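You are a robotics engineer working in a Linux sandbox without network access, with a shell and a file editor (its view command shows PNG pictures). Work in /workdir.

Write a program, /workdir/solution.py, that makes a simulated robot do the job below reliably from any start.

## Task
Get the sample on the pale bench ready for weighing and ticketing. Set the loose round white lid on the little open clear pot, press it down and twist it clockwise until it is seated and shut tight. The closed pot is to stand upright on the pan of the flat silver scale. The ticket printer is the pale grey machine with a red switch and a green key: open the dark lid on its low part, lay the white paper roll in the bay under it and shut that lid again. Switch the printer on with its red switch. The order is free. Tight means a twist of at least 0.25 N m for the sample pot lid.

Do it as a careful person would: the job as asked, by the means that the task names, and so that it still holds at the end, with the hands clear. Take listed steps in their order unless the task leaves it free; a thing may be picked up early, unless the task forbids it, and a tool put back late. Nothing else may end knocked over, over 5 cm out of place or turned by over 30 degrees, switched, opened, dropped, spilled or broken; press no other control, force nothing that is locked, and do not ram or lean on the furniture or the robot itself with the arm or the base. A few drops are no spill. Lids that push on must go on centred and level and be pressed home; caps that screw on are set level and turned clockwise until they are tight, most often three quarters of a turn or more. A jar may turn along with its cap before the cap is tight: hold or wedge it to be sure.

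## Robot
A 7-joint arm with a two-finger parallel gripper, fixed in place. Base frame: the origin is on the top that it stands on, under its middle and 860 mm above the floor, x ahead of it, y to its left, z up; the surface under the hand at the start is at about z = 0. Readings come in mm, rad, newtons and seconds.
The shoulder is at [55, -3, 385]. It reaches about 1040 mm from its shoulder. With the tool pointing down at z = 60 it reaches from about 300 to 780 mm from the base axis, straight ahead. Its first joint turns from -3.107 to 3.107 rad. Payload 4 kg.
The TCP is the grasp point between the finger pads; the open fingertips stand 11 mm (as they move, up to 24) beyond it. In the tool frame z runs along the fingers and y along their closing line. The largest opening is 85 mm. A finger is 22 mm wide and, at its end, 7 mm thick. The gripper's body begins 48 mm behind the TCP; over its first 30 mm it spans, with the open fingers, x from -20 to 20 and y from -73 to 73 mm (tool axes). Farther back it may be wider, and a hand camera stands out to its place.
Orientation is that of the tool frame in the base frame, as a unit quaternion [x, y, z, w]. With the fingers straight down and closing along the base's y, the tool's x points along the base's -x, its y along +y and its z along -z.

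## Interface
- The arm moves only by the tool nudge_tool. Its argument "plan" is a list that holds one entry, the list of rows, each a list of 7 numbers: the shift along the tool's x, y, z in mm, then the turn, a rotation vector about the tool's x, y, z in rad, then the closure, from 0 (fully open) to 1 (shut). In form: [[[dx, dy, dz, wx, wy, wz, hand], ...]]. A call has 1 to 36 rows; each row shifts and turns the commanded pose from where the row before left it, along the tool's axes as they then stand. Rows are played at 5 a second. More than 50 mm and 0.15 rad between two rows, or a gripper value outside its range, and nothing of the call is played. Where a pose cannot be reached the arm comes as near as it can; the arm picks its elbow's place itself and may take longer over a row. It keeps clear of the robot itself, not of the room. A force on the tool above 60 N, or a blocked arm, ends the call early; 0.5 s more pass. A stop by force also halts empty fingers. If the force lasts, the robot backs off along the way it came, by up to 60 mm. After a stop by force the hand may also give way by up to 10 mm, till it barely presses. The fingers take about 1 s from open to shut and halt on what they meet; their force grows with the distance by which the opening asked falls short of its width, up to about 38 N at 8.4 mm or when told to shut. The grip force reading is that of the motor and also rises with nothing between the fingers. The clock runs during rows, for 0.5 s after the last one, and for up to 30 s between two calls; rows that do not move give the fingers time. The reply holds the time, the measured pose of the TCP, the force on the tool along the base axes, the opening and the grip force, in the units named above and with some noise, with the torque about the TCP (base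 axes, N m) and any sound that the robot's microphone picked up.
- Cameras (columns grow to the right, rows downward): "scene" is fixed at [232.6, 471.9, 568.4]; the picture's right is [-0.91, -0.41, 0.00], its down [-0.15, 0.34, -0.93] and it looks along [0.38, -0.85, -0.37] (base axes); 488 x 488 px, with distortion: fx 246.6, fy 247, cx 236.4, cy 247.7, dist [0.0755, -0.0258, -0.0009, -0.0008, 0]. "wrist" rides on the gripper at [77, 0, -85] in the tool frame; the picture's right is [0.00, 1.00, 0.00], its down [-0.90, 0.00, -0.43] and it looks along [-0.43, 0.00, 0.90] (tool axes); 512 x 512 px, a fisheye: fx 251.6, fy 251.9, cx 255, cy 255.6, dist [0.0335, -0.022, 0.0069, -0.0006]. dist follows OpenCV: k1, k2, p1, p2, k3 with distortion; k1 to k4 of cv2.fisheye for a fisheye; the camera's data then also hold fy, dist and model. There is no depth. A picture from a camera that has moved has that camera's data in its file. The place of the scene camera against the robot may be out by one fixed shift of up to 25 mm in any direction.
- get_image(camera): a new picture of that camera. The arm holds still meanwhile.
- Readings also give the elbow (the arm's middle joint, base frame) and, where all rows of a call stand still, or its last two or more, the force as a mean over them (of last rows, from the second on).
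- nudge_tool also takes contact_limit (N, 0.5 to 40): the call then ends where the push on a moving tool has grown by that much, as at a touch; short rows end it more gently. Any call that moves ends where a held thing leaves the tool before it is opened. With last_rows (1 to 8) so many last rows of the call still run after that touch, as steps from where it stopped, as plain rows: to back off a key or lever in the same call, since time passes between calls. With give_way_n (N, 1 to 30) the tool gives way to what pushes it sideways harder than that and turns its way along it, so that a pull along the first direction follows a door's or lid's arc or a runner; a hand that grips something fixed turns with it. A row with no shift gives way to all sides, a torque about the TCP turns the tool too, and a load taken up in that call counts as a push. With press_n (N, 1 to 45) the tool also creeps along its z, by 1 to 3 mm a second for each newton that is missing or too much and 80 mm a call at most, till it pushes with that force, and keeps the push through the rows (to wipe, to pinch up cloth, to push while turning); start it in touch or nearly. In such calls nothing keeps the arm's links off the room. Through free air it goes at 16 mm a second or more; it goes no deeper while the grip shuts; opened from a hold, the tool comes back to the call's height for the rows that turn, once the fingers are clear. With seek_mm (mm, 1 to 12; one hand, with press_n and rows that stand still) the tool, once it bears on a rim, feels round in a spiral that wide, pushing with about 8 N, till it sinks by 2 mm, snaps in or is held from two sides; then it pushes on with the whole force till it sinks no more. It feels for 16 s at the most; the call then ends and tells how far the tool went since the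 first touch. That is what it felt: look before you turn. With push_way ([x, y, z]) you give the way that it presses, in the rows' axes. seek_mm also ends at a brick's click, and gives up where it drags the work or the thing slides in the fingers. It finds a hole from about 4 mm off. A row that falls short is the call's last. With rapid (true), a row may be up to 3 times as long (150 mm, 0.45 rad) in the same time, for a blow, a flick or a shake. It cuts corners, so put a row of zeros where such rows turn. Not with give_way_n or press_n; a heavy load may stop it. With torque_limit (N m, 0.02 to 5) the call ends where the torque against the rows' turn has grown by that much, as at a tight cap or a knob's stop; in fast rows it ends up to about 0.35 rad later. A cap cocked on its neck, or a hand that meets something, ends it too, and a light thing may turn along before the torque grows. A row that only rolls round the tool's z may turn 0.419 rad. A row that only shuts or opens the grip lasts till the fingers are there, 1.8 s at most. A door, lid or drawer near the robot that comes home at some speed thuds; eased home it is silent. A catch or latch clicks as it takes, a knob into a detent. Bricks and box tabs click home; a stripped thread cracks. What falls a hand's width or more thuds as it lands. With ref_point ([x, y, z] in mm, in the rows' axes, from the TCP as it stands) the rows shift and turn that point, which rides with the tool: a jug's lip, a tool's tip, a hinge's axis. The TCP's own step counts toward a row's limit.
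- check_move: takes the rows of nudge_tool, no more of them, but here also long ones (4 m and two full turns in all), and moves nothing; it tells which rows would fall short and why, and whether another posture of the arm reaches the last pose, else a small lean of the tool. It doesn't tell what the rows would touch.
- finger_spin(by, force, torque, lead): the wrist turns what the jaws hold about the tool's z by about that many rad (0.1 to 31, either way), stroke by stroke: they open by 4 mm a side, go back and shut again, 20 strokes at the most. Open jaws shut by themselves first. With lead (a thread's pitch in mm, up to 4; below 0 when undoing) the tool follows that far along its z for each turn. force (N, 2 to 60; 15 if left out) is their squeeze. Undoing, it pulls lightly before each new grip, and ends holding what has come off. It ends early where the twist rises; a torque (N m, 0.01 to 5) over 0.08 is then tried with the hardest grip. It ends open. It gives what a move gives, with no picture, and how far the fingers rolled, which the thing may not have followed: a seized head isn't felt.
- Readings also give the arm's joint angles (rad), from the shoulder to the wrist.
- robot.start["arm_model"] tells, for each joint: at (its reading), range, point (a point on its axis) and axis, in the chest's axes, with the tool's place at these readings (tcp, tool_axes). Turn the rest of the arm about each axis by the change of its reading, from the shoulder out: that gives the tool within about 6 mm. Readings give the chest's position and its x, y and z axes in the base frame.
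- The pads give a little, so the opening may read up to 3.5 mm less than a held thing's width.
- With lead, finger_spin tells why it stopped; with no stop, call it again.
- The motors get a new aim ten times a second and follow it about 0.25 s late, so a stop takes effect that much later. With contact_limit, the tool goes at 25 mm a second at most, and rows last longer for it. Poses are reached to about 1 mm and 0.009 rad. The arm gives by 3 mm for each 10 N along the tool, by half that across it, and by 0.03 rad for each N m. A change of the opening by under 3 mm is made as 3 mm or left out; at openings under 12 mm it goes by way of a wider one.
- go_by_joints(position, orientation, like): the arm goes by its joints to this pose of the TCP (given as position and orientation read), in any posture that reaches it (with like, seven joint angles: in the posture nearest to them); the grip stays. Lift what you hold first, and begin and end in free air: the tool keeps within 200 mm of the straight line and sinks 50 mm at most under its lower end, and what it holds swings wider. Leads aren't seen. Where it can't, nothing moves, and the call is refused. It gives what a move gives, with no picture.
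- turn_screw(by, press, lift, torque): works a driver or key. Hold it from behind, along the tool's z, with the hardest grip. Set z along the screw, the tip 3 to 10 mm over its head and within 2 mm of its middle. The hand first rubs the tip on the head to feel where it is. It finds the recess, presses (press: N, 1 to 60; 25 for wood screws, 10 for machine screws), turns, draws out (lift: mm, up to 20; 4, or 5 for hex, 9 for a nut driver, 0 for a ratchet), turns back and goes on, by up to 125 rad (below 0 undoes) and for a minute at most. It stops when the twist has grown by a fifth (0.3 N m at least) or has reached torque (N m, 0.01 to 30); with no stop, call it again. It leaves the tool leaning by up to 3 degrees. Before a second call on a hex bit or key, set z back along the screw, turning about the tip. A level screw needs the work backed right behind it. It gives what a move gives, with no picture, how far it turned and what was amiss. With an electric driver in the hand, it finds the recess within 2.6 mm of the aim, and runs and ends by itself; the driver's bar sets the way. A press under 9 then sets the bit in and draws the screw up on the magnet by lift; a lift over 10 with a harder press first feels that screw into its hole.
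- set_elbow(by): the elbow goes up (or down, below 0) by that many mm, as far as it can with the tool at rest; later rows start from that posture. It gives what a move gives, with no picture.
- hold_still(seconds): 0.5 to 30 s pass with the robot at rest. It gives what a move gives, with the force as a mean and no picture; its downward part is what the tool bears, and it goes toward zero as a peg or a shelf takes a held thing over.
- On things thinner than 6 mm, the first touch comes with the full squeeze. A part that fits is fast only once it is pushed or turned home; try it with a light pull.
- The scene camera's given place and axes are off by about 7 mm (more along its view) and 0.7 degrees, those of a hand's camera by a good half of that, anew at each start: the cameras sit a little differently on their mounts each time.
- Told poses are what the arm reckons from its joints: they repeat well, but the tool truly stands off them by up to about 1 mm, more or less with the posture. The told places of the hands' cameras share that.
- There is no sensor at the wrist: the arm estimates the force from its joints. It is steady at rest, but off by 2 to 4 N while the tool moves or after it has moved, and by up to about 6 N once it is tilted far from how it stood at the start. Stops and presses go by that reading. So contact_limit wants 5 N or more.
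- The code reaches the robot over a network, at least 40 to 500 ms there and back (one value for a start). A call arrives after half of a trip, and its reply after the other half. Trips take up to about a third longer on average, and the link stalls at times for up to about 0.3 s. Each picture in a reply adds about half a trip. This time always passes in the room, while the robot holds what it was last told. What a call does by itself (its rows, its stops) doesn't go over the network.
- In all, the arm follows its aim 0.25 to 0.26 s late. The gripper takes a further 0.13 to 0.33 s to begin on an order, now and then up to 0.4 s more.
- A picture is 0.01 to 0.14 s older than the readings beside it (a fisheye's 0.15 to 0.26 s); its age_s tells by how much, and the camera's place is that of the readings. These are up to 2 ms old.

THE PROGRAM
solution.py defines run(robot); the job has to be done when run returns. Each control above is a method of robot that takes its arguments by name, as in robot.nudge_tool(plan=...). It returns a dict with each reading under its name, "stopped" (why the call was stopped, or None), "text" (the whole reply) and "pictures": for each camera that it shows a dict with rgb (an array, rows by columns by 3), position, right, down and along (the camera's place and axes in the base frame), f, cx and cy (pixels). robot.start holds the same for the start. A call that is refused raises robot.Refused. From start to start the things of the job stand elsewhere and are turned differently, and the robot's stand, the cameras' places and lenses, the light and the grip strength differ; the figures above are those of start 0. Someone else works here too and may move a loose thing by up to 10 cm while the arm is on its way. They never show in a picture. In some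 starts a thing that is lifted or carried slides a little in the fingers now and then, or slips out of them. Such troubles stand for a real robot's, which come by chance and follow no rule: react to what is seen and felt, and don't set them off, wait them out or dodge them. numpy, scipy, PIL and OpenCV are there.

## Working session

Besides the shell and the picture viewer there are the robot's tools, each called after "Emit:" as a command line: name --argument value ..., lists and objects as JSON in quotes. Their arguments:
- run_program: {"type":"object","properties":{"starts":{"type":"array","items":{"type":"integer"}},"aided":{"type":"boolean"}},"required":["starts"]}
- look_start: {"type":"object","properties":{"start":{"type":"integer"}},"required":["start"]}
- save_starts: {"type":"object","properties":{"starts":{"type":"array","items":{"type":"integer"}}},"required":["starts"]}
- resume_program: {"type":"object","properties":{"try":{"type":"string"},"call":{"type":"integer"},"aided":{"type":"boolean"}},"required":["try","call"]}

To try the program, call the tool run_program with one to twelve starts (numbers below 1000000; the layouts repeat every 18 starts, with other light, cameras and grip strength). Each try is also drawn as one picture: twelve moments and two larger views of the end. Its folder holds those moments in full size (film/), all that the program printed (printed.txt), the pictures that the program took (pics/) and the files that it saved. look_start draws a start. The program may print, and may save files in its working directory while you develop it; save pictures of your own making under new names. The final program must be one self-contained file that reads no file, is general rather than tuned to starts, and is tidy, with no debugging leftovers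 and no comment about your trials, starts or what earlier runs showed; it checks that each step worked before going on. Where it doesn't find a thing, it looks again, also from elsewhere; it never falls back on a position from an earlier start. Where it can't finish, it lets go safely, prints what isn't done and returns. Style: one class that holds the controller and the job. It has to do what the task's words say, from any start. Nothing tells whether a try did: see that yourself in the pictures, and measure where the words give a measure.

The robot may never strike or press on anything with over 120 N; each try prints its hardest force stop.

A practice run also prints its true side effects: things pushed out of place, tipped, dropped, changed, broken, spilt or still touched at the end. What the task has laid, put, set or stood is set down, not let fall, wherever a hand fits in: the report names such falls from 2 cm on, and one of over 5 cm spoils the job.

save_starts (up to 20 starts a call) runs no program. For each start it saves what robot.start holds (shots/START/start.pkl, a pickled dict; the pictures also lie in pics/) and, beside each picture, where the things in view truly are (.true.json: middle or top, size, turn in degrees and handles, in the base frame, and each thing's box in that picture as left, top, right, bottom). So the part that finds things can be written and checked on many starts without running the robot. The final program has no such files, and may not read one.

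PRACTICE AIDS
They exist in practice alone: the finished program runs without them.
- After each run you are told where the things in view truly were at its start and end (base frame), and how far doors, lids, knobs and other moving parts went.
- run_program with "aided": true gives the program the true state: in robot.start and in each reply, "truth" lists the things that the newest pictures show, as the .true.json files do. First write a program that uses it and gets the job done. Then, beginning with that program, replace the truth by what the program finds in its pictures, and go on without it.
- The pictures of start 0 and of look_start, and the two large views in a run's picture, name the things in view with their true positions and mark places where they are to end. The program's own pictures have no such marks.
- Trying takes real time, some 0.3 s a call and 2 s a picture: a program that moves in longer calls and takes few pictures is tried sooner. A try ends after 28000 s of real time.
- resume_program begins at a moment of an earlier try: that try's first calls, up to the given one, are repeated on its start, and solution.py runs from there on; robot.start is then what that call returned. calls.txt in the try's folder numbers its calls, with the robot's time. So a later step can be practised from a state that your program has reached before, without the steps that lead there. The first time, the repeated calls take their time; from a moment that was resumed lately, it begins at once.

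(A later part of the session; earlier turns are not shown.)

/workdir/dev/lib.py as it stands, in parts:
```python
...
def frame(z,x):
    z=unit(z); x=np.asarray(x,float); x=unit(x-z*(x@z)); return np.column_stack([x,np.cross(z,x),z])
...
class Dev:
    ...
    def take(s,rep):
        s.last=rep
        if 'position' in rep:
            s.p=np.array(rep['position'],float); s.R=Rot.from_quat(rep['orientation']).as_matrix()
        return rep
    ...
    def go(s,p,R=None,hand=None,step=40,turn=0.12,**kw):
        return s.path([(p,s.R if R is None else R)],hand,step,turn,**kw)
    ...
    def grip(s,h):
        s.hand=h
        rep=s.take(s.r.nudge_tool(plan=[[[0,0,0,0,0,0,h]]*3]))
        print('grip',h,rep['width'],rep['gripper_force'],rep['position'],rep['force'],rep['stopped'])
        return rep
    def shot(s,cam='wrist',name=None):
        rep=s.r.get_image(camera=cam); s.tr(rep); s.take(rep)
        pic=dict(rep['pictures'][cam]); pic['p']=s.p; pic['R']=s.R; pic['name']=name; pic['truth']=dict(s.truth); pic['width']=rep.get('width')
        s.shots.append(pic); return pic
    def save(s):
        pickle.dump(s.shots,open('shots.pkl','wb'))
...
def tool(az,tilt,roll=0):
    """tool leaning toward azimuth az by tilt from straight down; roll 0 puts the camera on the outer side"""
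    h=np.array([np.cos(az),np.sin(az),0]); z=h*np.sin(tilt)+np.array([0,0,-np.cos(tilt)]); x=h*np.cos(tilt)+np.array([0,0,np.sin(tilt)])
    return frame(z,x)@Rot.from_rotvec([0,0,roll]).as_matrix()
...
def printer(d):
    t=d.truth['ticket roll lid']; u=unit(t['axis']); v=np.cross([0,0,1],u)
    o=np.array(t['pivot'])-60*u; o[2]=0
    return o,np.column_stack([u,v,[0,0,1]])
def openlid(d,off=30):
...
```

Emit:
resume_program --try "runs/006_start6" --call 32 --aided true

```text
start 6: the program ran to its end; ended at 79 s after 27 calls; force stops 0; side effects: none; picture: runs/007_start6/film.png
truly, at the start (base frame, mm): sample pot middle [403.0, -67.0, 20.0], turned -116.0 degrees; check scale pan top [360.0, -258.0, 18.0], turned 180.0 degrees; ticket roll lid middle [681.0, -439.0, 110.0], turned to -0.0 degrees (shut 0.0, open 105.0); ticket roll middle [737.0, 87.0, 26.0], turned 117.0 degrees; ticket station power switch middle [713.0, -364.0, 72.0], turned to -8.0 degrees (shut -8.0, open 8.0); rubber stamp middle [550.0, -300.0, 39.0], turned -170.0 degrees; green print key middle [658.0, -365.0, 73.0], slid to -0.0 (shut 0.0, open 4.0); slate blue tester bottle pump middle [260.0, -487.0, 194.0], slid to -0.0 (shut 0.0, open 8.0); check scale middle [360.0, -240.0, 9.0], turned 180.0 degrees; return slip card middle [580.0, -175.0, 0.0], turned -176.0 degrees; check scale tare button middle [305.0, -154.0, 19.0], slid to -0.0 (shut 0.0, open 2.0); sample pot lid middle [520.0, -40.0, 6.0], turned 180.0 degrees; price ticket station plug middle [540.0, -558.0, 85.0], turned 180.0 degrees; ink pad middle [430.0, -470.0, 8.0], turned 180.0 degrees
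truly, at the end (base frame, mm): sample pot middle [407.0, -68.0, 20.0], turned 168.0 degrees; check scale pan top [360.0, -258.0, 18.0], turned 180.0 degrees; ticket roll lid middle [681.0, -439.0, 110.0], turned to -0.0 degrees (shut 0.0, open 105.0); ticket roll middle [737.0, 87.0, 26.0], turned 117.0 degrees; ticket station power switch middle [713.0, -364.0, 72.0], turned to -8.0 degrees (shut -8.0, open 8.0); sample pot lid middle [407.0, -68.0, 37.0], turned -148.0 degrees; check scale tare button middle [305.0, -154.0, 19.0], slid to -0.0 (shut 0.0, open 2.0); check scale middle [360.0, -240.0, 9.0], turned 180.0 degrees; return slip card middle [580.0, -175.0, 0.0], turned -176.0 degrees; rubber stamp middle [550.0, -300.0, 39.0], turned -170.0 degrees; old yellow offer ticket middle [770.0, -180.0, 0.0], turned 168.0 degrees; ink pad middle [430.0, -470.0, 8.0], turned 180.0 degrees; green print key middle [658.0, -365.0, 73.0], slid to -0.0 (shut 0.0, open 4.0); slate blue tester bottle middle [260.0, -490.0, 88.0], turned 180.0 degrees
truly, parts that move: ticket roll lid turns from 0 (shut) to 105 (open) degrees: -0 at the start, -0 to -0 on the way, -0 at the end; ticket station power switch turns from -8 (shut) to 8 (open) degrees: -8 at the start, -8 to -8 on the way, -8 at the end; green print key slides from 0 (shut) to 4 (open) mm: -0 at the start, -0 to -0 on the way, -0 at the end; slate blue tester bottle pump slides from 0 (shut) to 8 (open) mm: -0 at the start, -0 to -0 on the way, -0 at the end; check scale tare button slides from 0 (shut) to 2 (open) mm: -0 at the start, -0 to -0 on the way, -0 at the end
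7] [-0.6, 0.7, 25.3] [0.04, 0.03, 0.14] 50.4 -133.1 -0.859 None {} 
   TRUTH turn [(-133.0, [406.0, -67.0, 20.0]), (-85.0, [406.0, -67.0, 37.0])]
CALL {'press_n': 25} [405.8, -67.8, 53.7] [-0.6, -0.8, 25.9] [0.15, -0.08, 0.14] 50.4 -139.8 -0.974 None {} 
   TRUTH turn [(-139.0, [406.0, -68.0, 20.0]), (-91.0, [406.0, -68.0, 37.0])]
CALL {'press_n': 25} [405.5, -67.6, 53.7] [-0.6, -0.4, 24.3] [0.03, 0.03, 0.29] 50.4 -146.8 -1.072 None {} 
   TRUTH turn [(-146.0, [406.0, -67.0, 20.0]), (-98.0, [406.0, -67.0, 37.0])]
CALL {'press_n': 25} [405.9, -67.8, 53.7] [-2.0, -0.8, 24.1] [0.12, -0.09, 0.17] 50.4 -153.6 -1.21 None {} 
   TRUTH turn [(-152.0, [406.0, -68.0, 20.0]), (-105.0, [406.0, -68.0, 37.0])]
CALL {'press_n': 25} [406.0, -68.0, 53.7] [-2.6, -0.1, 25.8] [-0.05, -0.05, 0.12] 50.4 -160.4 -1.319 None {} 
   TRUTH turn [(-159.0, [406.0, -68.0, 20.0]), (-112.0, [406.0, -68.0, 37.0])]
CALL {'press_n': 25} [406.3, -67.9, 53.6] [-0.8, 0.8, 25.2] [-0.11, 0.03, 0.26] 50.4 -167.5 -1.435 None {} 
   TRUTH turn [(-166.0, [407.0, -68.0, 20.0]), (-119.0, [407.0, -68.0, 37.0])]
CALL {'press_n': 40} [406.8, -68.0, 49.0] [-1.2, -0.6, 31.6] [0.12, 0.06, 0.1] 50.4 -174.2 -1.52 None {} 
   TRUTH turn [(-169.0, [407.0, -68.0, 20.0]), (-124.0, [407.0, -68.0, 37.0])]
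CALL {'press_n': 40} [406.8, -68.0, 45.0] [0.5, 0.1, 31.7] [0.05, 0.03, 0.37] 50.4 179.0 -1.614 None {} 
   TRUTH turn [(-173.0, [407.0, -68.0, 20.0]), (-129.0, [407.0, -68.0, 37.0])]
CALL {'press_n': 40} [406.9, -68.0, 40.1] [0.0, 1.1, 33.3] [0.0, -0.01, 0.21] 50.4 172.1 -1.723 None {} 
   TRUTH turn [(-178.0, [407.0, -68.0, 20.0]), (-133.0, [407.0, -68.0, 37.0])]
CALL {'press_n': 40} [407.0, -68.0, 35.9] [0.2, 0.5, 33.4] [-0.02, 0.07, 0.1] 50.4 165.1 -1.812 None {} 
   TRUTH turn [(178.0, [407.0, -68.0, 20.0]), (-138.0, [407.0, -68.0, 37.0])]
CALL {'press_n': 40} [406.9, -67.9, 30.9] [-0.2, 0.3, 32.8] [0.07, 0.04, 0.18] 50.4 158.2 -1.925 None {} 
   TRUTH turn [(173.0, [407.0, -68.0, 20.0]), (-143.0, [407.0, -68.0, 37.0])]
CALL {'press_n': 40} [406.6, -68.1, 20.4] [-0.3, -0.1, 20.7] [-0.12, 0.01, 0.19] 52.1 151.3 -2.037 None {} 
   TRUTH turn [(168.0, [407.0, -68.0, 20.0]), (-148.0, [407.0, -68.0, 37.0])]
taken
grip 0.2 67.9 0.0 [406.1, -68.3, 21.4] [-0.3, 0.4, -0.5] None
go [406.1 -68.3  81.4] err [-2.7  0.3 -8.8] 0.25 F [0.1, -0.1, -1.8] T [0.08, 0.09, 0.04] w 67.9 0.0 q [0.328, 0.888, 0.752, 2.211, -1.267, 0.588, -2.229] None t 78.4
   TRUTH end [(168.0, [407.0, -68.0, 20.0]), (-148.0, [407.0, -68.0, 37.0])]
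```

```bash
cd /workdir && cat runs/007*/printed.txt | cut -c1-330 | head -14
```

```text
dict_keys(['stopped', 'text', 'time_s', 'position', 'orientation', 'force', 'wrist_torque', 'width', 'gripper_force', 'joint angles', 'elbow', 'chest position', 'chest axes', 'taken', 'truth', 'pictures', 'arm_model'])
CALL {'press_n': 25} [405.9, -67.7, 53.7] [-0.6, 0.7, 25.3] [0.04, 0.03, 0.14] 50.4 -133.1 -0.859 None {} 
   TRUTH turn [(-133.0, [406.0, -67.0, 20.0]), (-85.0, [406.0, -67.0, 37.0])]
CALL {'press_n': 25} [405.8, -67.8, 53.7] [-0.6, -0.8, 25.9] [0.15, -0.08, 0.14] 50.4 -139.8 -0.974 None {} 
   TRUTH turn [(-139.0, [406.0, -68.0, 20.0]), (-91.0, [406.0, -68.0, 37.0])]
CALL {'press_n': 25} [405.5, -67.6, 53.7] [-0.6, -0.4, 24.3] [0.03, 0.03, 0.29] 50.4 -146.8 -1.072 None {} 
   TRUTH turn [(-146.0, [406.0, -67.0, 20.0]), (-98.0, [406.0, -67.0, 37.0])]
CALL {'press_n': 25} [405.9, -67.8, 53.7] [-2.0, -0.8, 24.1] [0.12, -0.09, 0.17] 50.4 -153.6 -1.21 None {} 
   TRUTH turn [(-152.0, [406.0, -68.0, 20.0]), (-105.0, [406.0, -68.0, 37.0])]
CALL {'press_n': 25} [406.0, -68.0, 53.7] [-2.6, -0.1, 25.8] [-0.05, -0.05, 0.12] 50.4 -160.4 -1.319 None {} 
   TRUTH turn [(-159.0, [406.0, -68.0, 20.0]), (-112.0, [406.0, -68.0, 37.0])]
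CALL {'press_n': 25} [406.3, -67.9, 53.6] [-0.8, 0.8, 25.2] [-0.11, 0.03, 0.26] 50.4 -167.5 -1.435 None {} 
   TRUTH turn [(-166.0, [407.0, -68.0, 20.0]), (-119.0, [407.0, -68.0, 37.0])]
CALL {'press_n': 40} [406.8, -68.0, 49.0] [-1.2, -0.6, 31.6] [0.12, 0.06, 0.1] 50.4 -174.2 -1.52 None {} 
```

```bash
cd /workdir && cat > dev/e1.py <<'E'
def run(robot):
    d=Dev(robot); rad=np.radians; d.hand=1
    def tt(tag):
        d.shot(); a,b=[d.truth[n] for n in ('sample pot','sample pot lid')]; print('   TRUTH',tag,a['yaw'],(b['yaw']-a['yaw'])%360,a['centre'],b['centre'],a['tilt'])
    def call(rows,**kw):
        r=d.take(robot.nudge_tool(plan=[rows],**kw)); print('CALL',kw,r['position'],r['force'],r['wrist_torque'],r['width'],round(np.degrees(np.arctan2(d.R[1,0],d.R[0,0])),1),r['joint angles'][6],r['stopped'],r['text'][:150] if not r['text'].startswith('time') else ''); return r
    def mean(tag,n=6):
        rs=[robot.hold_still(seconds=0.5) for i in range(n)]
        T=[r['wrist_torque'][2] for r in rs]; print('   T',tag,T,round(np.mean(T),3),rs[-1]['force'])
    call([[0,0,0,0,0,0.04,1]]*6,press_n=25); mean('25')
    d.grip(0.2); mean('open'); d.go(d.p+[0,0,40]); c=d.p.copy(); c[:2]=d.truth['sample pot']['centre'][:2]
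    h=1-32/85
    d.go([*c[:2],80],tool(0,0,-1.5),hand=h);d.go([*c[:2],75],tool(0,0,-1.5),hand=h); mean('air')
    d.go([*c[:2],50],step=2,contact_limit=6); tt('touch')
    for F in (15,25,35,45):
        call([[0,0,0,0,0,0,h]]*6,press_n=F); mean(f'still {F}',3)
        for k in range(2):
            call([[0,0,0,0,0,0.04,h]]*6,press_n=F); mean(f'turn {F}',4); tt('turn')
    d.go(d.p+[0,0,40]); mean('air'); tt('end')
E
cat dev/lib.py dev/e1.py > solution.py
```

```text
(no output)
```

Emit:
resume_program --try "runs/006_start6" --call 32 --aided true

```text
start 6: the program ran to its end; ended at 178 s after 97 calls; force stops 0; side effects: pot/cap is still touched; picture: runs/008_start6/film.png
truly, at the start (base frame, mm): sample pot middle [403.0, -67.0, 20.0], turned -116.0 degrees; check scale pan top [360.0, -258.0, 18.0], turned 180.0 degrees; ticket roll lid middle [681.0, -439.0, 110.0], turned to -0.0 degrees (shut 0.0, open 105.0); ticket roll middle [737.0, 87.0, 26.0], turned 117.0 degrees; ticket station power switch middle [713.0, -364.0, 72.0], turned to -8.0 degrees (shut -8.0, open 8.0); rubber stamp middle [550.0, -300.0, 39.0], turned -170.0 degrees; green print key middle [658.0, -365.0, 73.0], slid to -0.0 (shut 0.0, open 4.0); slate blue tester bottle pump middle [260.0, -487.0, 194.0], slid to -0.0 (shut 0.0, open 8.0); check scale middle [360.0, -240.0, 9.0], turned 180.0 degrees; return slip card middle [580.0, -175.0, 0.0], turned -176.0 degrees; check scale tare button middle [305.0, -154.0, 19.0], slid to -0.0 (shut 0.0, open 2.0); sample pot lid middle [520.0, -40.0, 6.0], turned 180.0 degrees; price ticket station plug middle [540.0, -558.0, 85.0], turned 180.0 degrees; ink pad middle [430.0, -470.0, 8.0], turned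 180.0 degrees
truly, at the end (base frame, mm): sample pot middle [407.0, -68.0, 20.0], turned -140.0 degrees; ticket roll lid middle [681.0, -439.0, 110.0], turned to -0.0 degrees (shut 0.0, open 105.0); ticket roll middle [737.0, 87.0, 26.0], turned 117.0 degrees; ticket station power switch middle [713.0, -364.0, 72.0], turned to -8.0 degrees (shut -8.0, open 8.0); sample pot lid middle [407.0, -68.0, 38.0], turned -93.0 degrees; check scale middle [360.0, -240.0, 9.0], turned 180.0 degrees; return slip card middle [580.0, -175.0, 0.0], turned -176.0 degrees; rubber stamp middle [550.0, -300.0, 39.0], turned -170.0 degrees; old yellow offer ticket middle [770.0, -180.0, 0.0], turned 168.0 degrees; green print key middle [658.0, -365.0, 73.0], slid to -0.0 (shut 0.0, open 4.0); ink pad middle [430.0, -470.0, 8.0], turned 180.0 degrees; slate blue tester bottle middle [260.0, -490.0, 88.0], turned 180.0 degrees
truly, parts that move: ticket roll lid turns from 0 (shut) to 105 (open) degrees: -0 at the start, -0 to -0 on the way, -0 at the end; ticket station power switch turns from -8 (shut) to 8 (open) degrees: -8 at the start, -8 to -8 on the way, -8 at the end; green print key slides from 0 (shut) to 4 (open) mm: -0 at the start, -0 to -0 on the way, -0 at the end; slate blue tester bottle pump slides from 0 (shut) to 8 (open) mm: -0 at the start, -0 to -0 on the way, -0 at the end; check scale tare button slides from 0 (shut) to 2 (open) mm: -0 at the start, -0 to -0 on the way, -0 at the end
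6.2, -67.4, 66.1] [-0.7, 0.9, 13.4] [0.02, -0.02, 0.1] 32.5 94.8 -3.056 None 
   T turn 15 [0.09, 0.05, 0.08, 0.08] 0.075 [-1.2, 0.6, 13.7]
   TRUTH turn -139.0 47.0 [407.0, -68.0, 20.0] [407.0, -68.0, 37.0] 0
CALL {'press_n': 25} [405.4, -68.2, 65.7] [-2.7, 1.8, 24.1] [0.03, 0.02, 0.09] 30.4 94.2 -3.065 None 
   T still 25 [0.06, 0.05, 0.07] 0.06 [-2.3, 1.5, 23.0]
CALL {'press_n': 25} [405.8, -68.7, 65.7] [-2.0, 1.1, 23.1] [-0.03, -0.19, 0.06] 30.4 94.2 -3.061 None 
   T turn 25 [0.12, 0.11, 0.11, 0.11] 0.112 [-1.7, 1.4, 23.1]
   TRUTH turn -140.0 47.0 [409.0, -68.0, 20.0] [409.0, -68.0, 37.0] 0
CALL {'press_n': 25} [405.7, -69.2, 65.6] [-1.0, 1.4, 23.0] [-0.17, -0.23, 0.1] 30.4 94.1 -3.054 None 
   T turn 25 [0.04, 0.04, 0.03, 0.01] 0.03 [-0.5, 0.9, 23.1]
   TRUTH turn -140.0 47.0 [409.0, -68.0, 20.0] [409.0, -68.0, 37.0] 0
CALL {'press_n': 35} [405.7, -68.9, 65.6] [-0.5, 0.8, 23.0] [-0.04, -0.14, 0.01] 30.4 94.1 -3.056 None 
   T still 35 [0.02, 0.03, 0.02] 0.023 [-0.3, 0.9, 23.1]
CALL {'press_n': 35} [405.8, -68.8, 65.6] [-0.3, 1.1, 23.2] [-0.09, -0.13, 0.03] 30.4 94.1 -3.056 None 
   T turn 35 [0.02, 0.02, 0.03, 0.03] 0.025 [-0.4, 0.9, 22.9]
   TRUTH turn -140.0 47.0 [410.0, -68.0, 20.0] [410.0, -68.0, 37.0] 0
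CALL {'press_n': 35} [405.8, -68.8, 65.6] [-0.4, 1.0, 22.9] [-0.06, -0.13, 0.02] 30.4 94.1 -3.054 None 
   T turn 35 [0.01, 0.03, 0.03, 0.04] 0.028 [-0.3, 0.8, 23.1]
   TRUTH turn -140.0 47.0 [410.0, -68.0, 20.0] [410.0, -68.0, 37.0] 0
CALL {'press_n': 45} [405.8, -68.8, 65.6] [-0.4, 0.9, 23.0] [-0.04, -0.13, 0.03] 30.4 94.1 -3.054 None 
   T still 45 [0.01, 0.03, 0.03] 0.023 [-0.4, 0.9, 23.1]
CALL {'press_n': 45} [405.8, -68.8, 65.6] [-0.4, 0.8, 23.1] [-0.03, -0.14, 0.03] 30.4 94.1 -3.054 None 
   T turn 45 [0.04, 0.03, 0.03, 0.03] 0.032 [-0.5, 0.8, 23.0]
   TRUTH turn -140.0 47.0 [410.0, -68.0, 20.0] [410.0, -68.0, 37.0] 0
CALL {'press_n': 45} [405.8, -68.8, 65.6] [-0.5, 0.8, 23.1] [-0.04, -0.16, 0.02] 30.4 94.1 -3.054 None 
   T turn 45 [0.04, 0.02, 0.03, 0.02] 0.028 [-0.5, 0.8, 23.0]
   TRUTH turn -140.0 47.0 [410.0, -68.0, 20.0] [410.0, -68.0, 37.0] 0
go [405.8 -68.8 105.6] err [  0.2   0.8 -38.3] 0.0 F [-0.1, -1.2, 0.2] T [0.29, 0.07, 0.03] w 31.5 0.1 q [0.602, 1.285, 1.312, 2.229, -1.515, 1.199, -3.056] stopped in row 1: the held thing left the tool; the commanded pose is now the measured one t 169.6
   T air [0.01, 0.05, 0.02, 0.02, 0.03, 0.04] 0.028 [-0.2, -1.1, -0.2]
   TRUTH end -140.0 47.0 [407.0, -68.0, 20.0] [407.0, -68.0, 38.0] 0
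```

```bash
cd /workdir && cat runs/008*/printed.txt | cut -c1-200 | head -26
```

```text
CALL {'press_n': 25} [406.0, -67.9, 53.7] [-2.6, -1.3, 26.3] [0.18, -0.04, 0.09] 50.4 -140.0 -0.984 None 
   T 25 [0.04, 0.03, 0.02, 0.04, 0.03, 0.03] 0.032 [-1.9, -1.1, 25.8]
grip 0.2 68.2 0.0 [406.3, -67.4, 54.2] [-1.4, 0.0, 0.3] None
   T open [0.07, 0.07, 0.05, 0.06, 0.07, 0.08] 0.067 [-1.4, -0.1, 0.3]
go [406.3 -67.4  94.2] err [-2.6 -0.1 -9.5] 0.41 F [-2.3, -1.1, 0.0] T [0.15, -0.17, 0.05] w 68.2 0.1 q [0.328, 0.846, 0.747, 2.208, -1.187, 0.579, -1.101] None t 73.6
go [406. -67.  80.] err [ 0.1 -0.1 -0.1] 9.73 F [-1.5, 0.2, 0.0] T [0.02, -0.12, 0.11] w 31.5 0.0 q [0.649, 1.422, 1.503, 2.213, -1.494, 1.428, -3.058] None t 79.0
go [406. -67.  75.] err [-1.2  0.1  4.8] 9.25 F [-1.1, -1.0, -1.5] T [0.2, -0.08, 0.07] w 31.5 0.1 q [0.656, 1.581, 1.649, 2.217, -1.534, 1.641, -3.06] None t 80.2
   T air [0.08, 0.07, 0.07, 0.11, 0.09, 0.09] 0.085 [-1.1, -0.7, -1.4]
go [406. -67.  50.] err [ 0.2 -0.1 16.8] 0.0 F [-1.0, -0.1, 0.4] T [0.13, 0.04, 0.09] w 31.5 0.1 q [0.649, 1.485, 1.508, 2.211, -1.543, 1.47, -3.061] stopped in row 9: the force on the tool changed by
   TRUTH touch -139.0 47.0 [407.0, -67.0, 20.0] [407.0, -67.0, 37.0] 0
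CALL {'press_n': 15} [406.7, -67.2, 66.1] [-1.6, 0.3, 14.5] [0.22, 0.15, 0.11] 31.8 95.2 -3.061 None 
   T still 15 [0.12, 0.14, 0.14] 0.133 [-1.1, -0.6, 14.1]
CALL {'press_n': 15} [406.4, -67.2, 66.1] [-0.7, 1.5, 12.7] [-0.08, -0.01, 0.12] 32.5 94.8 -3.058 None 
   T turn 15 [0.07, 0.08, 0.1, 0.09] 0.085 [-1.7, 0.7, 13.7]
   TRUTH turn -139.0 47.0 [407.0, -67.0, 20.0] [407.0, -67.0, 37.0] 0
CALL {'press_n': 15} [406.2, -67.4, 66.1] [-0.7, 0.9, 13.4] [0.02, -0.02, 0.1] 32.5 94.8 -3.056 None 
   T turn 15 [0.09, 0.05, 0.08, 0.08] 0.075 [-1.2, 0.6, 13.7]
   TRUTH turn -139.0 47.0 [407.0, -68.0, 20.0] [407.0, -68.0, 37.0] 0
CALL {'press_n': 25} [405.4, -68.2, 65.7] [-2.7, 1.8, 24.1] [0.03, 0.02, 0.09] 30.4 94.2 -3.065 None 
   T still 25 [0.06, 0.05, 0.07] 0.06 [-2.3, 1.5, 23.0]
CALL {'press_n': 25} [405.8, -68.7, 65.7] [-2.0, 1.1, 23.1] [-0.03, -0.19, 0.06] 30.4 94.2 -3.061 None 
   T turn 25 [0.12, 0.11, 0.11, 0.11] 0.112 [-1.7, 1.4, 23.1]
   TRUTH turn -140.0 47.0 [409.0, -68.0, 20.0] [409.0, -68.0, 37.0] 0
CALL {'press_n': 25} [405.7, -69.2, 65.6] [-1.0, 1.4, 23.0] [-0.17, -0.23, 0.1] 30.4 94.1 -3.054 None 
   T turn 25 [0.04, 0.04, 0.03, 0.01] 0.03 [-0.5, 0.9, 23.1]
   TRUTH turn -140.0 47.0 [409.0, -68.0, 20.0] [409.0, -68.0, 37.0] 0
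```

```bash
cd /workdir && cat > dev/e1.py <<'E'
def run(robot):
    d=Dev(robot); rad=np.radians; d.hand=1
    def tt(tag):
        d.shot(); a,b=[d.truth[n] for n in ('sample pot','sample pot lid')]; print('   TRUTH',tag,a['yaw'],(b['yaw']-a['yaw'])%360,a['centre'],b['centre'],a['tilt'])
    def call(rows,**kw):
        r=d.take(robot.nudge_tool(plan=[rows],**kw)); print('CALL',kw,r['position'],r['force'],r['wrist_torque'],r['width'],round(np.degrees(np.arctan2(d.R[1,0],d.R[0,0])),1),r['joint angles'][6],str(r['stopped'])[:70],r['text'][:150] if not r['text'].startswith('time') else ''); return r
    d.grip(0.2); d.go(d.p+[0,0,40]); c=np.array(d.truth['sample pot']['centre'])
    h=1-32/85; d.hand=h
    call([[0,0,0,0,0,-0.3,h]]*10)
    R=frame([0,0,-1],d.R[:,0])
    d.go([*c[:2],80],R);d.go([*c[:2],75],R)
    d.go([*c[:2],50],step=2,contact_limit=6); tt('touch')
    for F in (25,35,45):
        call([[0,0,0,0,0,0,h]]*6,press_n=F)
        for T in (0.15,0.2,0.25,0.3,0.4,0.5):
            r=call([[0,0,0,0,0,0.05,h]]*8,press_n=F,torque_limit=T); tt('turn')
            if not r['stopped']: break
    d.go(d.p+[0,0,40]); d.go(d.p+[0,0,40]); tt('end')
E
cat dev/lib.py dev/e1.py > solution.py
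```

```text
(no output)
```

Emit:
resume_program --try "runs/006_start6" --call 32 --aided true

```text
start 6: the program ran to its end; ended at 108 s after 39 calls; force stops 0; side effects: none; picture: runs/009_start6/film.png
truly, at the start (base frame, mm): sample pot middle [403.0, -67.0, 20.0], turned -116.0 degrees; check scale pan top [360.0, -258.0, 18.0], turned 180.0 degrees; ticket roll lid middle [681.0, -439.0, 110.0], turned to -0.0 degrees (shut 0.0, open 105.0); ticket roll middle [737.0, 87.0, 26.0], turned 117.0 degrees; ticket station power switch middle [713.0, -364.0, 72.0], turned to -8.0 degrees (shut -8.0, open 8.0); rubber stamp middle [550.0, -300.0, 39.0], turned -170.0 degrees; green print key middle [658.0, -365.0, 73.0], slid to -0.0 (shut 0.0, open 4.0); slate blue tester bottle pump middle [260.0, -487.0, 194.0], slid to -0.0 (shut 0.0, open 8.0); check scale middle [360.0, -240.0, 9.0], turned 180.0 degrees; return slip card middle [580.0, -175.0, 0.0], turned -176.0 degrees; check scale tare button middle [305.0, -154.0, 19.0], slid to -0.0 (shut 0.0, open 2.0); sample pot lid middle [520.0, -40.0, 6.0], turned 180.0 degrees; price ticket station plug middle [540.0, -558.0, 85.0], turned 180.0 degrees; ink pad middle [430.0, -470.0, 8.0], turned 180.0 degrees
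truly, at the end (base frame, mm): sample pot middle [441.0, -75.0, 20.0], turned 98.0 degrees; check scale pan top [360.0, -258.0, 18.0], turned 180.0 degrees; ticket roll lid middle [681.0, -439.0, 110.0], turned to -0.0 degrees (shut 0.0, open 105.0); ticket roll middle [737.0, 87.0, 26.0], turned 117.0 degrees; ticket station power switch middle [713.0, -364.0, 72.0], turned to -8.0 degrees (shut -8.0, open 8.0); sample pot lid middle [441.0, -75.0, 37.0], turned 140.0 degrees; check scale tare button middle [305.0, -154.0, 19.0], slid to -0.0 (shut 0.0, open 2.0); check scale middle [360.0, -240.0, 9.0], turned 180.0 degrees; return slip card middle [580.0, -175.0, 0.0], turned -176.0 degrees; rubber stamp middle [550.0, -300.0, 39.0], turned -170.0 degrees; green print key middle [658.0, -365.0, 73.0], slid to -0.0 (shut 0.0, open 4.0); old yellow offer ticket middle [770.0, -180.0, 0.0], turned 168.0 degrees; ink pad middle [430.0, -470.0, 8.0], turned 180.0 degrees
truly, parts that move: ticket roll lid turns from 0 (shut) to 105 (open) degrees: -0 at the start, -0 to -0 on the way, -0 at the end; ticket station power switch turns from -8 (shut) to 8 (open) degrees: -8 at the start, -8 to -8 on the way, -8 at the end; green print key slides from 0 (shut) to 4 (open) mm: -0 at the start, -0 to -0 on the way, -0 at the end; slate blue tester bottle pump slides from 0 (shut) to 8 (open) mm: -0 at the start, -0 to -0 on the way, -0 at the end; check scale tare button slides from 0 (shut) to 2 (open) mm: -0 at the start, -0 to -0 on the way, -0 at the end
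 0.25} [417.6, -70.2, 66.6] [-1.8, 0.9, 5.6] [-0.02, 0.21, 0.09] 28.0 -10.2 0.278 stopped in row 6: the torque grew by the amount asked; the commanded p 
   TRUTH turn -180.0 45.0 [417.0, -69.0, 20.0] [417.0, -69.0, 37.0] 0
CALL {'press_n': 35, 'torque_limit': 0.3} [420.6, -71.5, 66.9] [-1.3, 0.1, 7.5] [0.1, 0.18, 0.14] 28.0 -29.3 0.093 stopped in row 8: the torque grew by the amount asked; the commanded p 
   TRUTH turn 162.0 45.0 [420.0, -70.0, 20.0] [420.0, -70.0, 37.0] 0
CALL {'press_n': 35, 'torque_limit': 0.4} [424.3, -73.3, 65.7] [-1.4, -0.6, 34.2] [0.18, 0.34, 0.08] 30.4 -51.6 -0.124 None 
   TRUTH turn 141.0 43.0 [425.0, -71.0, 20.0] [425.0, -71.0, 37.0] 0
CALL {'press_n': 45} [425.6, -73.0, 61.2] [-3.8, -1.6, 44.4] [0.34, 0.35, 0.11] 47.9 -52.1 -0.122 None 
CALL {'press_n': 45, 'torque_limit': 0.15} [425.4, -73.4, 63.8] [-2.5, 1.0, 8.2] [0.21, -0.13, 0.1] 41.6 -53.2 -0.133 stopped in row 2: the torque grew by the amount asked; the commanded p 
   TRUTH turn 141.0 41.0 [427.0, -71.0, 20.0] [427.0, -71.0, 37.0] 0
CALL {'press_n': 45, 'torque_limit': 0.2} [426.7, -74.3, 65.6] [-1.9, -0.5, 8.5] [0.18, 0.27, 0.03] 38.5 -61.0 -0.204 stopped in row 4: the torque grew by the amount asked; the commanded p 
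   TRUTH turn 133.0 41.0 [429.0, -71.0, 20.0] [429.0, -71.0, 37.0] 0
CALL {'press_n': 45, 'torque_limit': 0.25} [428.4, -75.7, 66.6] [-2.2, 0.4, 8.9] [0.3, -0.03, -0.05] 27.6 -66.2 -0.267 stopped in row 3: the torque grew by the amount asked; the commanded p 
   TRUTH turn 128.0 41.0 [432.0, -71.0, 20.0] [432.0, -71.0, 37.0] 0
CALL {'press_n': 45, 'torque_limit': 0.3} [431.0, -75.6, 65.8] [-0.4, -0.9, 3.9] [0.33, -0.04, 0.05] 41.6 -72.0 -0.321 stopped in row 3: the torque grew by the amount asked; the commanded p 
   TRUTH turn 122.0 41.0 [435.0, -72.0, 20.0] [435.0, -72.0, 37.0] 0
CALL {'press_n': 45, 'torque_limit': 0.4} [434.6, -76.2, 64.8] [-3.3, 1.5, 42.7] [0.08, 0.02, 0.1] 34.3 -94.9 -0.557 None 
   TRUTH turn 100.0 41.0 [442.0, -74.0, 20.0] [442.0, -74.0, 37.0] 1
go [434.6 -76.2 104.8] err [ -3.3   1.  -18.7] 0.73 F [-1.7, 0.8, -0.8] T [-0.07, -0.16, 0.12] w 31.5 0.2 q [0.065, 0.756, 0.38, 2.145, -0.855, 0.353, -0.625] stopped in row 1: the held thing left the tool; the commanded pose is now the measured one t 106.0
go [431.3 -75.2 126.1] err [-0.3 -0.2  0.2] 0.0 F [-2.0, 1.0, -0.9] T [0.0, -0.16, 0.09] w 31.5 0.0 q [0.159, 0.668, 0.513, 2.138, -0.749, 0.475, -0.721] None t 107.0
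   TRUTH end 98.0 42.0 [441.0, -75.0, 20.0] [441.0, -75.0, 37.0] 0
```

```bash
cd /workdir && cat runs/009*/printed.txt | cut -c1-200 | head -22 | tail -16
```

```text
   TRUTH touch -129.0 51.0 [406.0, -67.0, 20.0] [406.0, -67.0, 37.0] 0
CALL {'press_n': 25} [407.5, -67.4, 65.9] [-3.1, -1.3, 25.3] [0.21, 0.11, 0.09] 31.1 46.1 0.822 None 
CALL {'press_n': 25, 'torque_limit': 0.15} [407.9, -67.2, 67.0] [-1.8, -0.6, 3.9] [0.16, -0.04, 0.1] 28.0 40.3 0.766 stopped in row 3: the torque grew by the amount asked; the commanded p 
   TRUTH turn -131.0 47.0 [407.0, -67.0, 20.0] [407.0, -67.0, 37.0] 0
CALL {'press_n': 25, 'torque_limit': 0.2} [410.0, -67.5, 66.7] [-2.6, 1.0, 3.4] [-0.01, -0.08, 0.18] 28.0 32.2 0.686 stopped in row 4: the torque grew by the amount asked; the commanded p 
   TRUTH turn -140.0 48.0 [409.0, -67.0, 20.0] [409.0, -67.0, 37.0] 0
CALL {'press_n': 25, 'torque_limit': 0.25} [413.1, -68.6, 66.1] [-3.2, -0.1, 23.7] [0.03, -0.09, 0.2] 29.0 9.2 0.469 None 
   TRUTH turn -163.0 48.0 [412.0, -69.0, 20.0] [412.0, -69.0, 37.0] 0
CALL {'press_n': 35} [413.5, -68.4, 65.7] [-3.6, -0.2, 36.0] [0.15, 0.02, 0.14] 30.8 8.9 0.464 None 
CALL {'press_n': 35, 'torque_limit': 0.15} [413.7, -68.9, 66.7] [-2.6, -0.1, 5.1] [0.13, 0.02, 0.08] 28.0 7.9 0.454 stopped in row 2: the torque grew by the amount asked; the commanded p 
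   TRUTH turn -162.0 45.0 [412.0, -68.0, 20.0] [412.0, -68.0, 37.0] 0
CALL {'press_n': 35, 'torque_limit': 0.2} [415.2, -69.1, 66.7] [-4.3, -1.1, 4.6] [0.22, -0.13, 0.08] 28.0 2.5 0.4 stopped in row 3: the torque grew by the amount asked; the commanded p 
   TRUTH turn -168.0 46.0 [414.0, -68.0, 20.0] [414.0, -68.0, 37.0] 0
CALL {'press_n': 35, 'torque_limit': 0.25} [417.6, -70.2, 66.6] [-1.8, 0.9, 5.6] [-0.02, 0.21, 0.09] 28.0 -10.2 0.278 stopped in row 6: the torque grew by the amount asked; the commanded p 
   TRUTH turn -180.0 45.0 [417.0, -69.0, 20.0] [417.0, -69.0, 37.0] 0
CALL {'press_n': 35, 'torque_limit': 0.3} [420.6, -71.5, 66.9] [-1.3, 0.1, 7.5] [0.1, 0.18, 0.14] 28.0 -29.3 0.093 stopped in row 8: the torque grew by the amount asked; the commanded p 
```

```bash
cd /workdir && cat > dev/e1.py <<'E'
def run(robot):
    d=Dev(robot); rad=np.radians; d.hand=1
    def tt(tag):
        d.shot(); a,b=[d.truth[n] for n in ('sample pot','sample pot lid')]; print('   TRUTH',tag,a['yaw'],(b['yaw']-a['yaw'])%360,a['centre'],b['centre'],a['tilt'])
    def call(rows,**kw):
        r=d.take(robot.nudge_tool(plan=[rows],**kw)); print('CALL',kw,r['position'],r['force'],r['wrist_torque'],r['width'],round(np.degrees(np.arctan2(d.R[1,0],d.R[0,0])),1),r['joint angles'][6],str(r['stopped'])[:70],r['text'][:150] if not r['text'].startswith('time') else ''); return r
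    d.grip(0.2); d.go(d.p+[0,0,40]); c=np.array(d.truth['sample pot']['centre'])
    h=1-18/85; d.hand=h
    call([[0,0,0,0,0,-0.3,h]]*10)
    R=frame([0,0,-1],d.R[:,0])
    d.go([*c[:2],80],R);d.go([*c[:2],75],R)
    d.go([*c[:2],50],step=2,contact_limit=6); tt('touch')
    F=45
    for T in (0.3,0.6,0.33):
        call([[0,0,0,0,0,0,h]]*6,press_n=F)
        r=call([[0,0,0,0,0,0.05,h]]*10,press_n=F,torque_limit=T); tt('turn')
    d.go(d.p+[0,0,40]); d.go(d.p+[0,0,40]); tt('end')
    r=robot.set_elbow(by=300); d.take(r); print('ELBOW',r['text'])
    p0=d.p.copy(); cum=np.zeros(3)
    for s in [20,-20]*4+[0.5]*6+[-0.5]*4+[0,0]:
        r=d.take(robot.nudge_tool(plan=[[[s,0,0,0,0,0,h]]])); cum+=d.R[:,0]*s; print('REP',s,np.round(d.p-p0-cum,1),r['orientation'])
    print(robot.check_move(plan=[[[0,0,-50,0,0,0,h],[900,0,0,0,0,0,h]]]))
    print(robot.check_move(plan=[[[0,0,-50,0,0,0,h]]]))
    d.go([500,-100,250],tool(0,0))
    o,F=printer(d); P=lambda *x:o+F@np.array(x,float); Pi=lambda x:F.T@(x-o)
    az0=np.arctan2(-F[1,1],-F[0,1])
    R=tool(az0+rad(30),rad(60)); tip=np.array([11,0,24.]); at=lambda *x:P(*x)-R@tip
    d.go(at(33,200,200),R,hand=1); d.go(at(33,170,82),R); d.shot(); d.go(at(35,152,82),R)
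    r=d.go(at(35,138,82),R,step=1.5,contact_limit=6); print(r['text']); print('SW',Pi(d.p+d.R@tip))
    d.go(at(33,170,82),R); d.shot(); print('SW',d.truth['ticket station power switch'])
    d.go(at(6,190,200),R)
    openlid(d)
    R=tool(az0+rad(55),rad(45)); tip=np.array([-11,0,24.]); 
    arc=lambda a,r=125:P(0,r*np.cos(rad(a)),110+r*np.sin(rad(a)))-R@tip
    d.go(arc(90,190),R); d.go(arc(120,190),R); d.go(arc(125),R); d.shot(); print('LID',d.truth['ticket roll lid']['now'])
    for a in (110,95,80,60,40,20):
        d.go(arc(a),R,step=10); d.shot(); print('LID',a,d.truth['ticket roll lid']['now'])
    d.go(arc(10,105),R,step=10);r=d.go(arc(-3,105),R,step=2,contact_limit=6); print('LID',Pi(d.p+d.R@tip),r['text'][:100]); d.go(d.p+[0,0,100]); d.shot()
    d.save()
E
cat dev/lib.py dev/e1.py > solution.py
```

```text
(no output)
```

Emit:
resume_program --try "runs/006_start6" --call 32 --aided true

```text
start 6: the program ran to its end; ended at 160 s after 76 calls; force stops 0; side effects: none; picture: runs/010_start6/film.png
truly, at the start (base frame, mm): sample pot middle [403.0, -67.0, 20.0], turned -116.0 degrees; check scale pan top [360.0, -258.0, 18.0], turned 180.0 degrees; ticket roll lid middle [681.0, -439.0, 110.0], turned to -0.0 degrees (shut 0.0, open 105.0); ticket roll middle [737.0, 87.0, 26.0], turned 117.0 degrees; ticket station power switch middle [713.0, -364.0, 72.0], turned to -8.0 degrees (shut -8.0, open 8.0); rubber stamp middle [550.0, -300.0, 39.0], turned -170.0 degrees; green print key middle [658.0, -365.0, 73.0], slid to -0.0 (shut 0.0, open 4.0); slate blue tester bottle pump middle [260.0, -487.0, 194.0], slid to -0.0 (shut 0.0, open 8.0); check scale middle [360.0, -240.0, 9.0], turned 180.0 degrees; return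 slip card middle [580.0, -175.0, 0.0], turned -176.0 degrees; check scale tare button middle [305.0, -154.0, 19.0], slid to -0.0 (shut 0.0, open 2.0); sample pot lid middle [520.0, -40.0, 6.0], turned 180.0 degrees; price ticket station plug middle [540.0, -558.0, 85.0], turned 180.0 degrees; ink pad middle [430.0, -470.0, 8.0], turned 180.0 degrees
truly, at the end (base frame, mm): sample pot middle [411.0, -68.0, 20.0], turned -174.0 degrees; check scale pan top [360.0, -258.0, 18.0], turned 180.0 degrees; ticket roll lid middle [681.0, -439.0, 110.0], turned to -0.0 degrees (shut 0.0, open 105.0); ticket roll middle [737.0, 87.0, 26.0], turned 117.0 degrees; ticket station power switch middle [713.0, -364.0, 72.0], turned to 8.0 degrees (shut -8.0, open 8.0); green print key middle [658.0, -365.0, 73.0], slid to -0.0 (shut 0.0, open 4.0); price ticket station middle [741.0, -422.0, 95.0], turned 180.0 degrees; price ticket station plug middle [540.0, -558.0, 85.0], turned 180.0 degrees; rubber stamp middle [550.0, -300.0, 39.0], turned -170.0 degrees; price ticket station cord middle [583.0, -535.0, 14.0]; spray bottle trigger middle [988.0, -479.0, 225.0], turned to -0.0 degrees (shut 0.0, open 20.0); old yellow offer ticket middle [770.0, -180.0, 0.0], turned 168.0 degrees; return slip card middle [580.0, -175.0, 0.0], turned -176.0 degrees; ink pad middle [430.0, -470.0, 8.0], turned 180.0 degrees; spray bottle middle [970.0, -510.0, 135.0], turned -120.0 degrees; sponge middle [970.0, -360.0, 16.0]
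truly, parts that move: ticket roll lid turns from 0 (shut) to 105 (open) degrees: -0 at the start, -0 to 103 on the way, -0 at the end; ticket station power switch turns from -8 (shut) to 8 (open) degrees: -8 at the start, -8 to 8 on the way, 8 at the end; green print key slides from 0 (shut) to 4 (open) mm: -0 at the start, -0 to -0 on the way, -0 at the end; slate blue tester bottle pump slides from 0 (shut) to 8 (open) mm: -0 at the start, -0 to -0 on the way, -0 at the end; check scale tare button slides from 0 (shut) to 2 (open) mm: -0 at the start, -0 to -0 on the way, -0 at the end; spray bottle trigger turns from 0 (shut) to 20 (open) degrees: -0 at the start, -0 to -0 on the way, -0 at the end
73, 0.993, 0.901, 1.656, -0.686, -0.077, -0.225] None t 134.7
go [ 672.5 -497.7  324.7] err [ 0.7  0.6 -0.1] 0.35 F [0.1, -2.0, -0.8] T [0.39, -0.07, 0.0] w 0.0 22.5 q [-0.714, 0.766, -0.01, 1.281, -0.183, 0.316, 0.244] None t 136.7
go [ 672.5 -592.7  299.3] err [0.8 0.3 0.5] 0.28 F [-1.1, -1.2, 0.6] T [0.27, -0.26, 0.01] w 0.0 22.7 q [-0.869, 0.956, -0.106, 0.976, -0.185, 0.449, 0.368] None t 138.0
go [ 672.5 -569.4  237.1] err [-1.  -3.6  8. ] 0.8 F [-1.0, -3.7, 7.1] T [0.55, -0.2, 0.1] w 0.0 22.2 q [-0.867, 0.984, -0.136, 1.122, -0.19, 0.26, 0.389] None t 139.2
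LID 102.8
go [ 672.5 -540.5  252.2] err [-0.4  1.7 -3.2] 0.45 F [-5.4, -2.3, 4.9] T [0.47, -0.41, 0.22] w 0.0 22.6 q [-0.819, 0.927, -0.106, 1.225, -0.192, 0.222, 0.356] None t 141.3
LID 110 89.3
go [ 672.5 -508.6  259.3] err [ 0.8  2.  -5.4] 0.72 F [-2.8, -1.1, -2.5] T [0.0, -0.56, 0.07] w 0.0 22.2 q [-0.749, 0.874, -0.054, 1.306, -0.204, 0.197, 0.304] None t 143.5
LID 95 82.7
go [ 672.5 -476.   257.8] err [ 0.3 -0.9 -0.1] 0.37 F [-1.0, -0.9, -1.0] T [0.17, -0.31, 0.0] w 0.0 22.3 q [-0.709, 0.829, -0.044, 1.408, -0.213, 0.119, 0.279] None t 146.0
LID 80 73.1
go [ 672.5 -435.2  243. ] err [-0.1 -0.1  0.6] 0.21 F [-2.6, -1.5, -2.0] T [0.18, -0.52, 0.1] w 0.0 22.7 q [-0.616, 0.803, 0.009, 1.518, -0.234, 0.037, 0.237] None t 148.3
LID 60 55.8
go [ 672.5 -402.   215.1] err [-0.8  0.6 -0.8] 0.21 F [-0.3, -2.4, -0.2] T [0.26, -0.15, 0.09] w 0.0 23.0 q [-0.552, 0.82, 0.028, 1.609, -0.255, -0.073, 0.211] None t 150.7
LID 40 36.8
go [ 672.5 -380.3  177.5] err [ 0.7  0.2 -0. ] 0.3 F [-2.9, -1.9, -2.1] T [0.13, -0.6, 0.11] w 0.0 22.6 q [-0.517, 0.876, 0.024, 1.655, -0.267, -0.175, 0.194] None t 153.0
LID 20 17.8
go [ 672.5 -394.3  153. ] err [0.5 0.3 0.5] 0.53 F [-1.8, -0.8, -1.0] T [0.08, -0.32, 0.03] w 0.0 22.0 q [-0.581, 0.935, -0.033, 1.634, -0.218, -0.223, 0.199] None t 154.9
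go [ 672.5 -392.9  129.3] err [ 0.4 -1.   8.5] 0.28 F [-1.7, -1.2, -0.4] T [0.01, -0.33, 0.06] w 0.0 18.4 q [-0.567, 0.965, -0.021, 1.63, -0.227, -0.248, 0.194] stopped in row 12: the force on the tool changed by as much as was asked; the commanded pose now lies on the row's line, as far along as the tool got t 158.2
LID [  0.45832464 103.71039558 113.08514833] time_s: 158.2
position: [672.9, -393.9, 137.8]
orientation: [0.88, -0.278, 0.366, 0.117]
force: [-1.
go [ 672.9 -393.9  237.8] err [-0.2 -0.4  0.1] 0.48 F [-2.0, -1.4, -2.2] T [0.06, -0.44, 0.08] w 0.0 22.6 q [-0.52, 0.773, 0.061, 1.609, -0.255, -0.021, 0.188] None t 159.6
```

```bash
cd /workdir && cat runs/010*/printed.txt | grep -vE "^(go|chest|jump|force|width|gripper|wrist_t|orient|time_s)" | cut -c1-420 | head -64
```

```text
grip 0.2 68.2 0.0 [405.9, -67.8, 54.2] [-0.4, 1.0, 0.5] None
CALL {} [403.6, -67.6, 84.7] [-2.0, -0.1, 0.1] [0.07, -0.2, 0.11] 18.5 45.9 0.831 None 
   TRUTH touch -129.0 51.0 [406.0, -67.0, 20.0] [406.0, -67.0, 37.0] 0
CALL {'press_n': 45} [407.9, -67.4, 65.8] [-6.9, 0.8, 44.1] [0.2, 0.09, 0.13] 20.6 46.2 0.82 None 
CALL {'press_n': 45, 'torque_limit': 0.3} [410.6, -67.7, 66.0] [-4.0, 0.1, 44.8] [0.09, 0.07, 0.16] 17.1 17.5 0.55 None 
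   TRUTH turn -144.0 40.0 [411.0, -68.0, 19.0] [411.0, -68.0, 37.0] 0
CALL {'press_n': 45} [410.9, -67.5, 66.1] [-3.4, 1.2, 45.1] [-0.04, 0.06, 0.09] 17.1 17.5 0.546 None 
CALL {'press_n': 45, 'torque_limit': 0.6} [412.6, -68.5, 66.0] [-2.1, -2.0, 45.9] [0.06, 0.09, 0.14] 17.1 -10.8 0.278 None 
   TRUTH turn -171.0 39.0 [412.0, -69.0, 19.0] [412.0, -69.0, 37.0] 0
CALL {'press_n': 45} [412.6, -68.3, 66.0] [-1.8, -1.8, 43.8] [0.14, 0.05, 0.02] 17.1 -11.2 0.274 None 
CALL {'press_n': 45, 'torque_limit': 0.33} [412.5, -69.0, 67.3] [-1.7, 0.7, 6.4] [-0.11, -0.01, 0.08] 14.7 -13.0 0.258 stopped in row 3: the torque grew by the amount asked; the commanded p 
   TRUTH turn -174.0 39.0 [411.0, -68.0, 20.0] [411.0, -68.0, 37.0] 0
   TRUTH end -174.0 39.0 [411.0, -68.0, 20.0] [411.0, -68.0, 37.0] 0
ELBOW time_s: 85.2
position: [411.9, -68.6, 145.9]
joint angles: [-0.052, 0.564, 0.192, 2.152, -0.241, 0.438, 0.204]
elbow: [286.0, -16.9, 740.0]
out of reach, approached as far as the arm can: row 1
REP 20 [-0.2  0.  -0.1] [0.993, -0.114, 0.002, 0.001]
REP -20 [-0.2 -0.1 -0.2] [0.993, -0.115, 0.004, 0.001]
REP 20 [0.4 0.5 0.1] [0.993, -0.114, 0.003, 0.001]
REP -20 [-0.   0.2  0.1] [0.993, -0.114, 0.004, 0.001]
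REP 20 [-0.3  0.3  0.2] [0.993, -0.114, 0.002, 0.001]
REP -20 [ 0.1 -0.3 -0.5] [0.993, -0.114, 0.004, 0.001]
REP 20 [ 0.2 -0.4  0.7] [0.993, -0.114, 0.003, 0.001]
REP -20 [ 0.2 -0.  -0.3] [0.993, -0.114, 0.004, 0.001]
REP 0.5 [-0.3 -0.  -0.1] [0.993, -0.114, 0.003, 0.001]
REP 0.5 [ 0.4  0.2 -0.2] [0.993, -0.114, 0.003, 0.001]
REP 0.5 [-0.1  0.3 -0.2] [0.993, -0.114, 0.003, 0.001]
REP 0.5 [ 0.3  0.3 -0.2] [0.993, -0.114, 0.003, 0.001]
REP 0.5 [-0.2  0.4 -0.2] [0.993, -0.114, 0.003, 0.001]
REP 0.5 [ 0.3 -0.4  0. ] [0.993, -0.114, 0.003, 0.001]
REP -0.5 [ 0.8 -0.5  0. ] [0.993, -0.114, 0.003, 0.001]
REP -0.5 [ 0.2  0.3 -0.2] [0.993, -0.114, 0.003, 0.001]
REP -0.5 [ 0.8  0.1 -0.2] [0.993, -0.114, 0.003, 0.001]
REP -0.5 [ 0.1  0.1 -0.3] [0.993, -0.114, 0.003, 0.001]
REP 0 [ 0.2  0.1 -0.3] [0.993, -0.114, 0.003, 0.001]
REP 0 [ 0.2  0.1 -0.3] [0.993, -0.114, 0.003, 0.001]
{'stopped': None, 'text': 'would fall short: row 2 (row 2: joint 4 at its end (1 is at the shoulder); short by 530.0 mm and 0.0 rad; no clear posture reaches the last pose from here)', 'would fall short': 'row 2 (row 2: joint 4 at its end (1 is at the shoulder); short by 530.0 mm and 0.0 rad; no clear posture reaches the last pose from here)', 'truth': [{'name': 'sample pot', 'centre': [411.0, -68.0, 20.0], 'size': [
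{'stopped': None, 'text': 'every row is in reach', 'every row is in reach': '', 'truth': [{'name': 'sample pot', 'centre': [411.0, -68.0, 20.0], 'size': [45.0, 45.0, 40.0], 'yaw': -174.0, 'tilt': 0, 'foot_top_z': [0.0, 40.0]}, {'name': 'check scale pan', 'top': [360.0, -258.0, 18.0], 'size': [146.0, 140.0], 'yaw': 180.0}, {'name': 'ticket roll lid', 'centre': [681.0, -439.0, 110.0], 'handles': [[680.0, -363.0, 110.0]
position: [702.0, -338.1, 84.4]
joint angles: [0.326, 1.471, 0.965, 1.541, -0.599, -0.112, -0.782]
elbow: [460.3, 126.1, 421.0]
joints allow a turn about the tool's z of: [4.887, -6.283]
heard: click
stopped in row 10: the force on the tool changed by as much as was asked; the commanded pose now lies on the row's line, as far along as the tool got
SW [ 35.13997755 142.12887769  81.98815866]
SW {'name': 'ticket station power switch', 'centre': [713.0, -364.0, 72.0], 'handles': [[713.0, -362.0, 83.0]], 'moves': 'turns', 'axis': [1.0, 0.0, 0.0], 'pivot': [713.0, -365.0, 72.0], 'now': 8.0, 'shut_open': [-8.0, 8.0]}
grip 1 0.0 22.4 [673.8, -289.8, 202.2] [-1.8, -3.2, -1.8] None
LID 102.8
LID 110 89.3
LID 95 82.7
LID 80 73.1
LID 60 55.8
LID 40 36.8
LID 20 17.8
LID [  0.45832464 103.71039558 113.08514833] time_s: 158.2
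position: [672.9, -393.9, 137.8]
```

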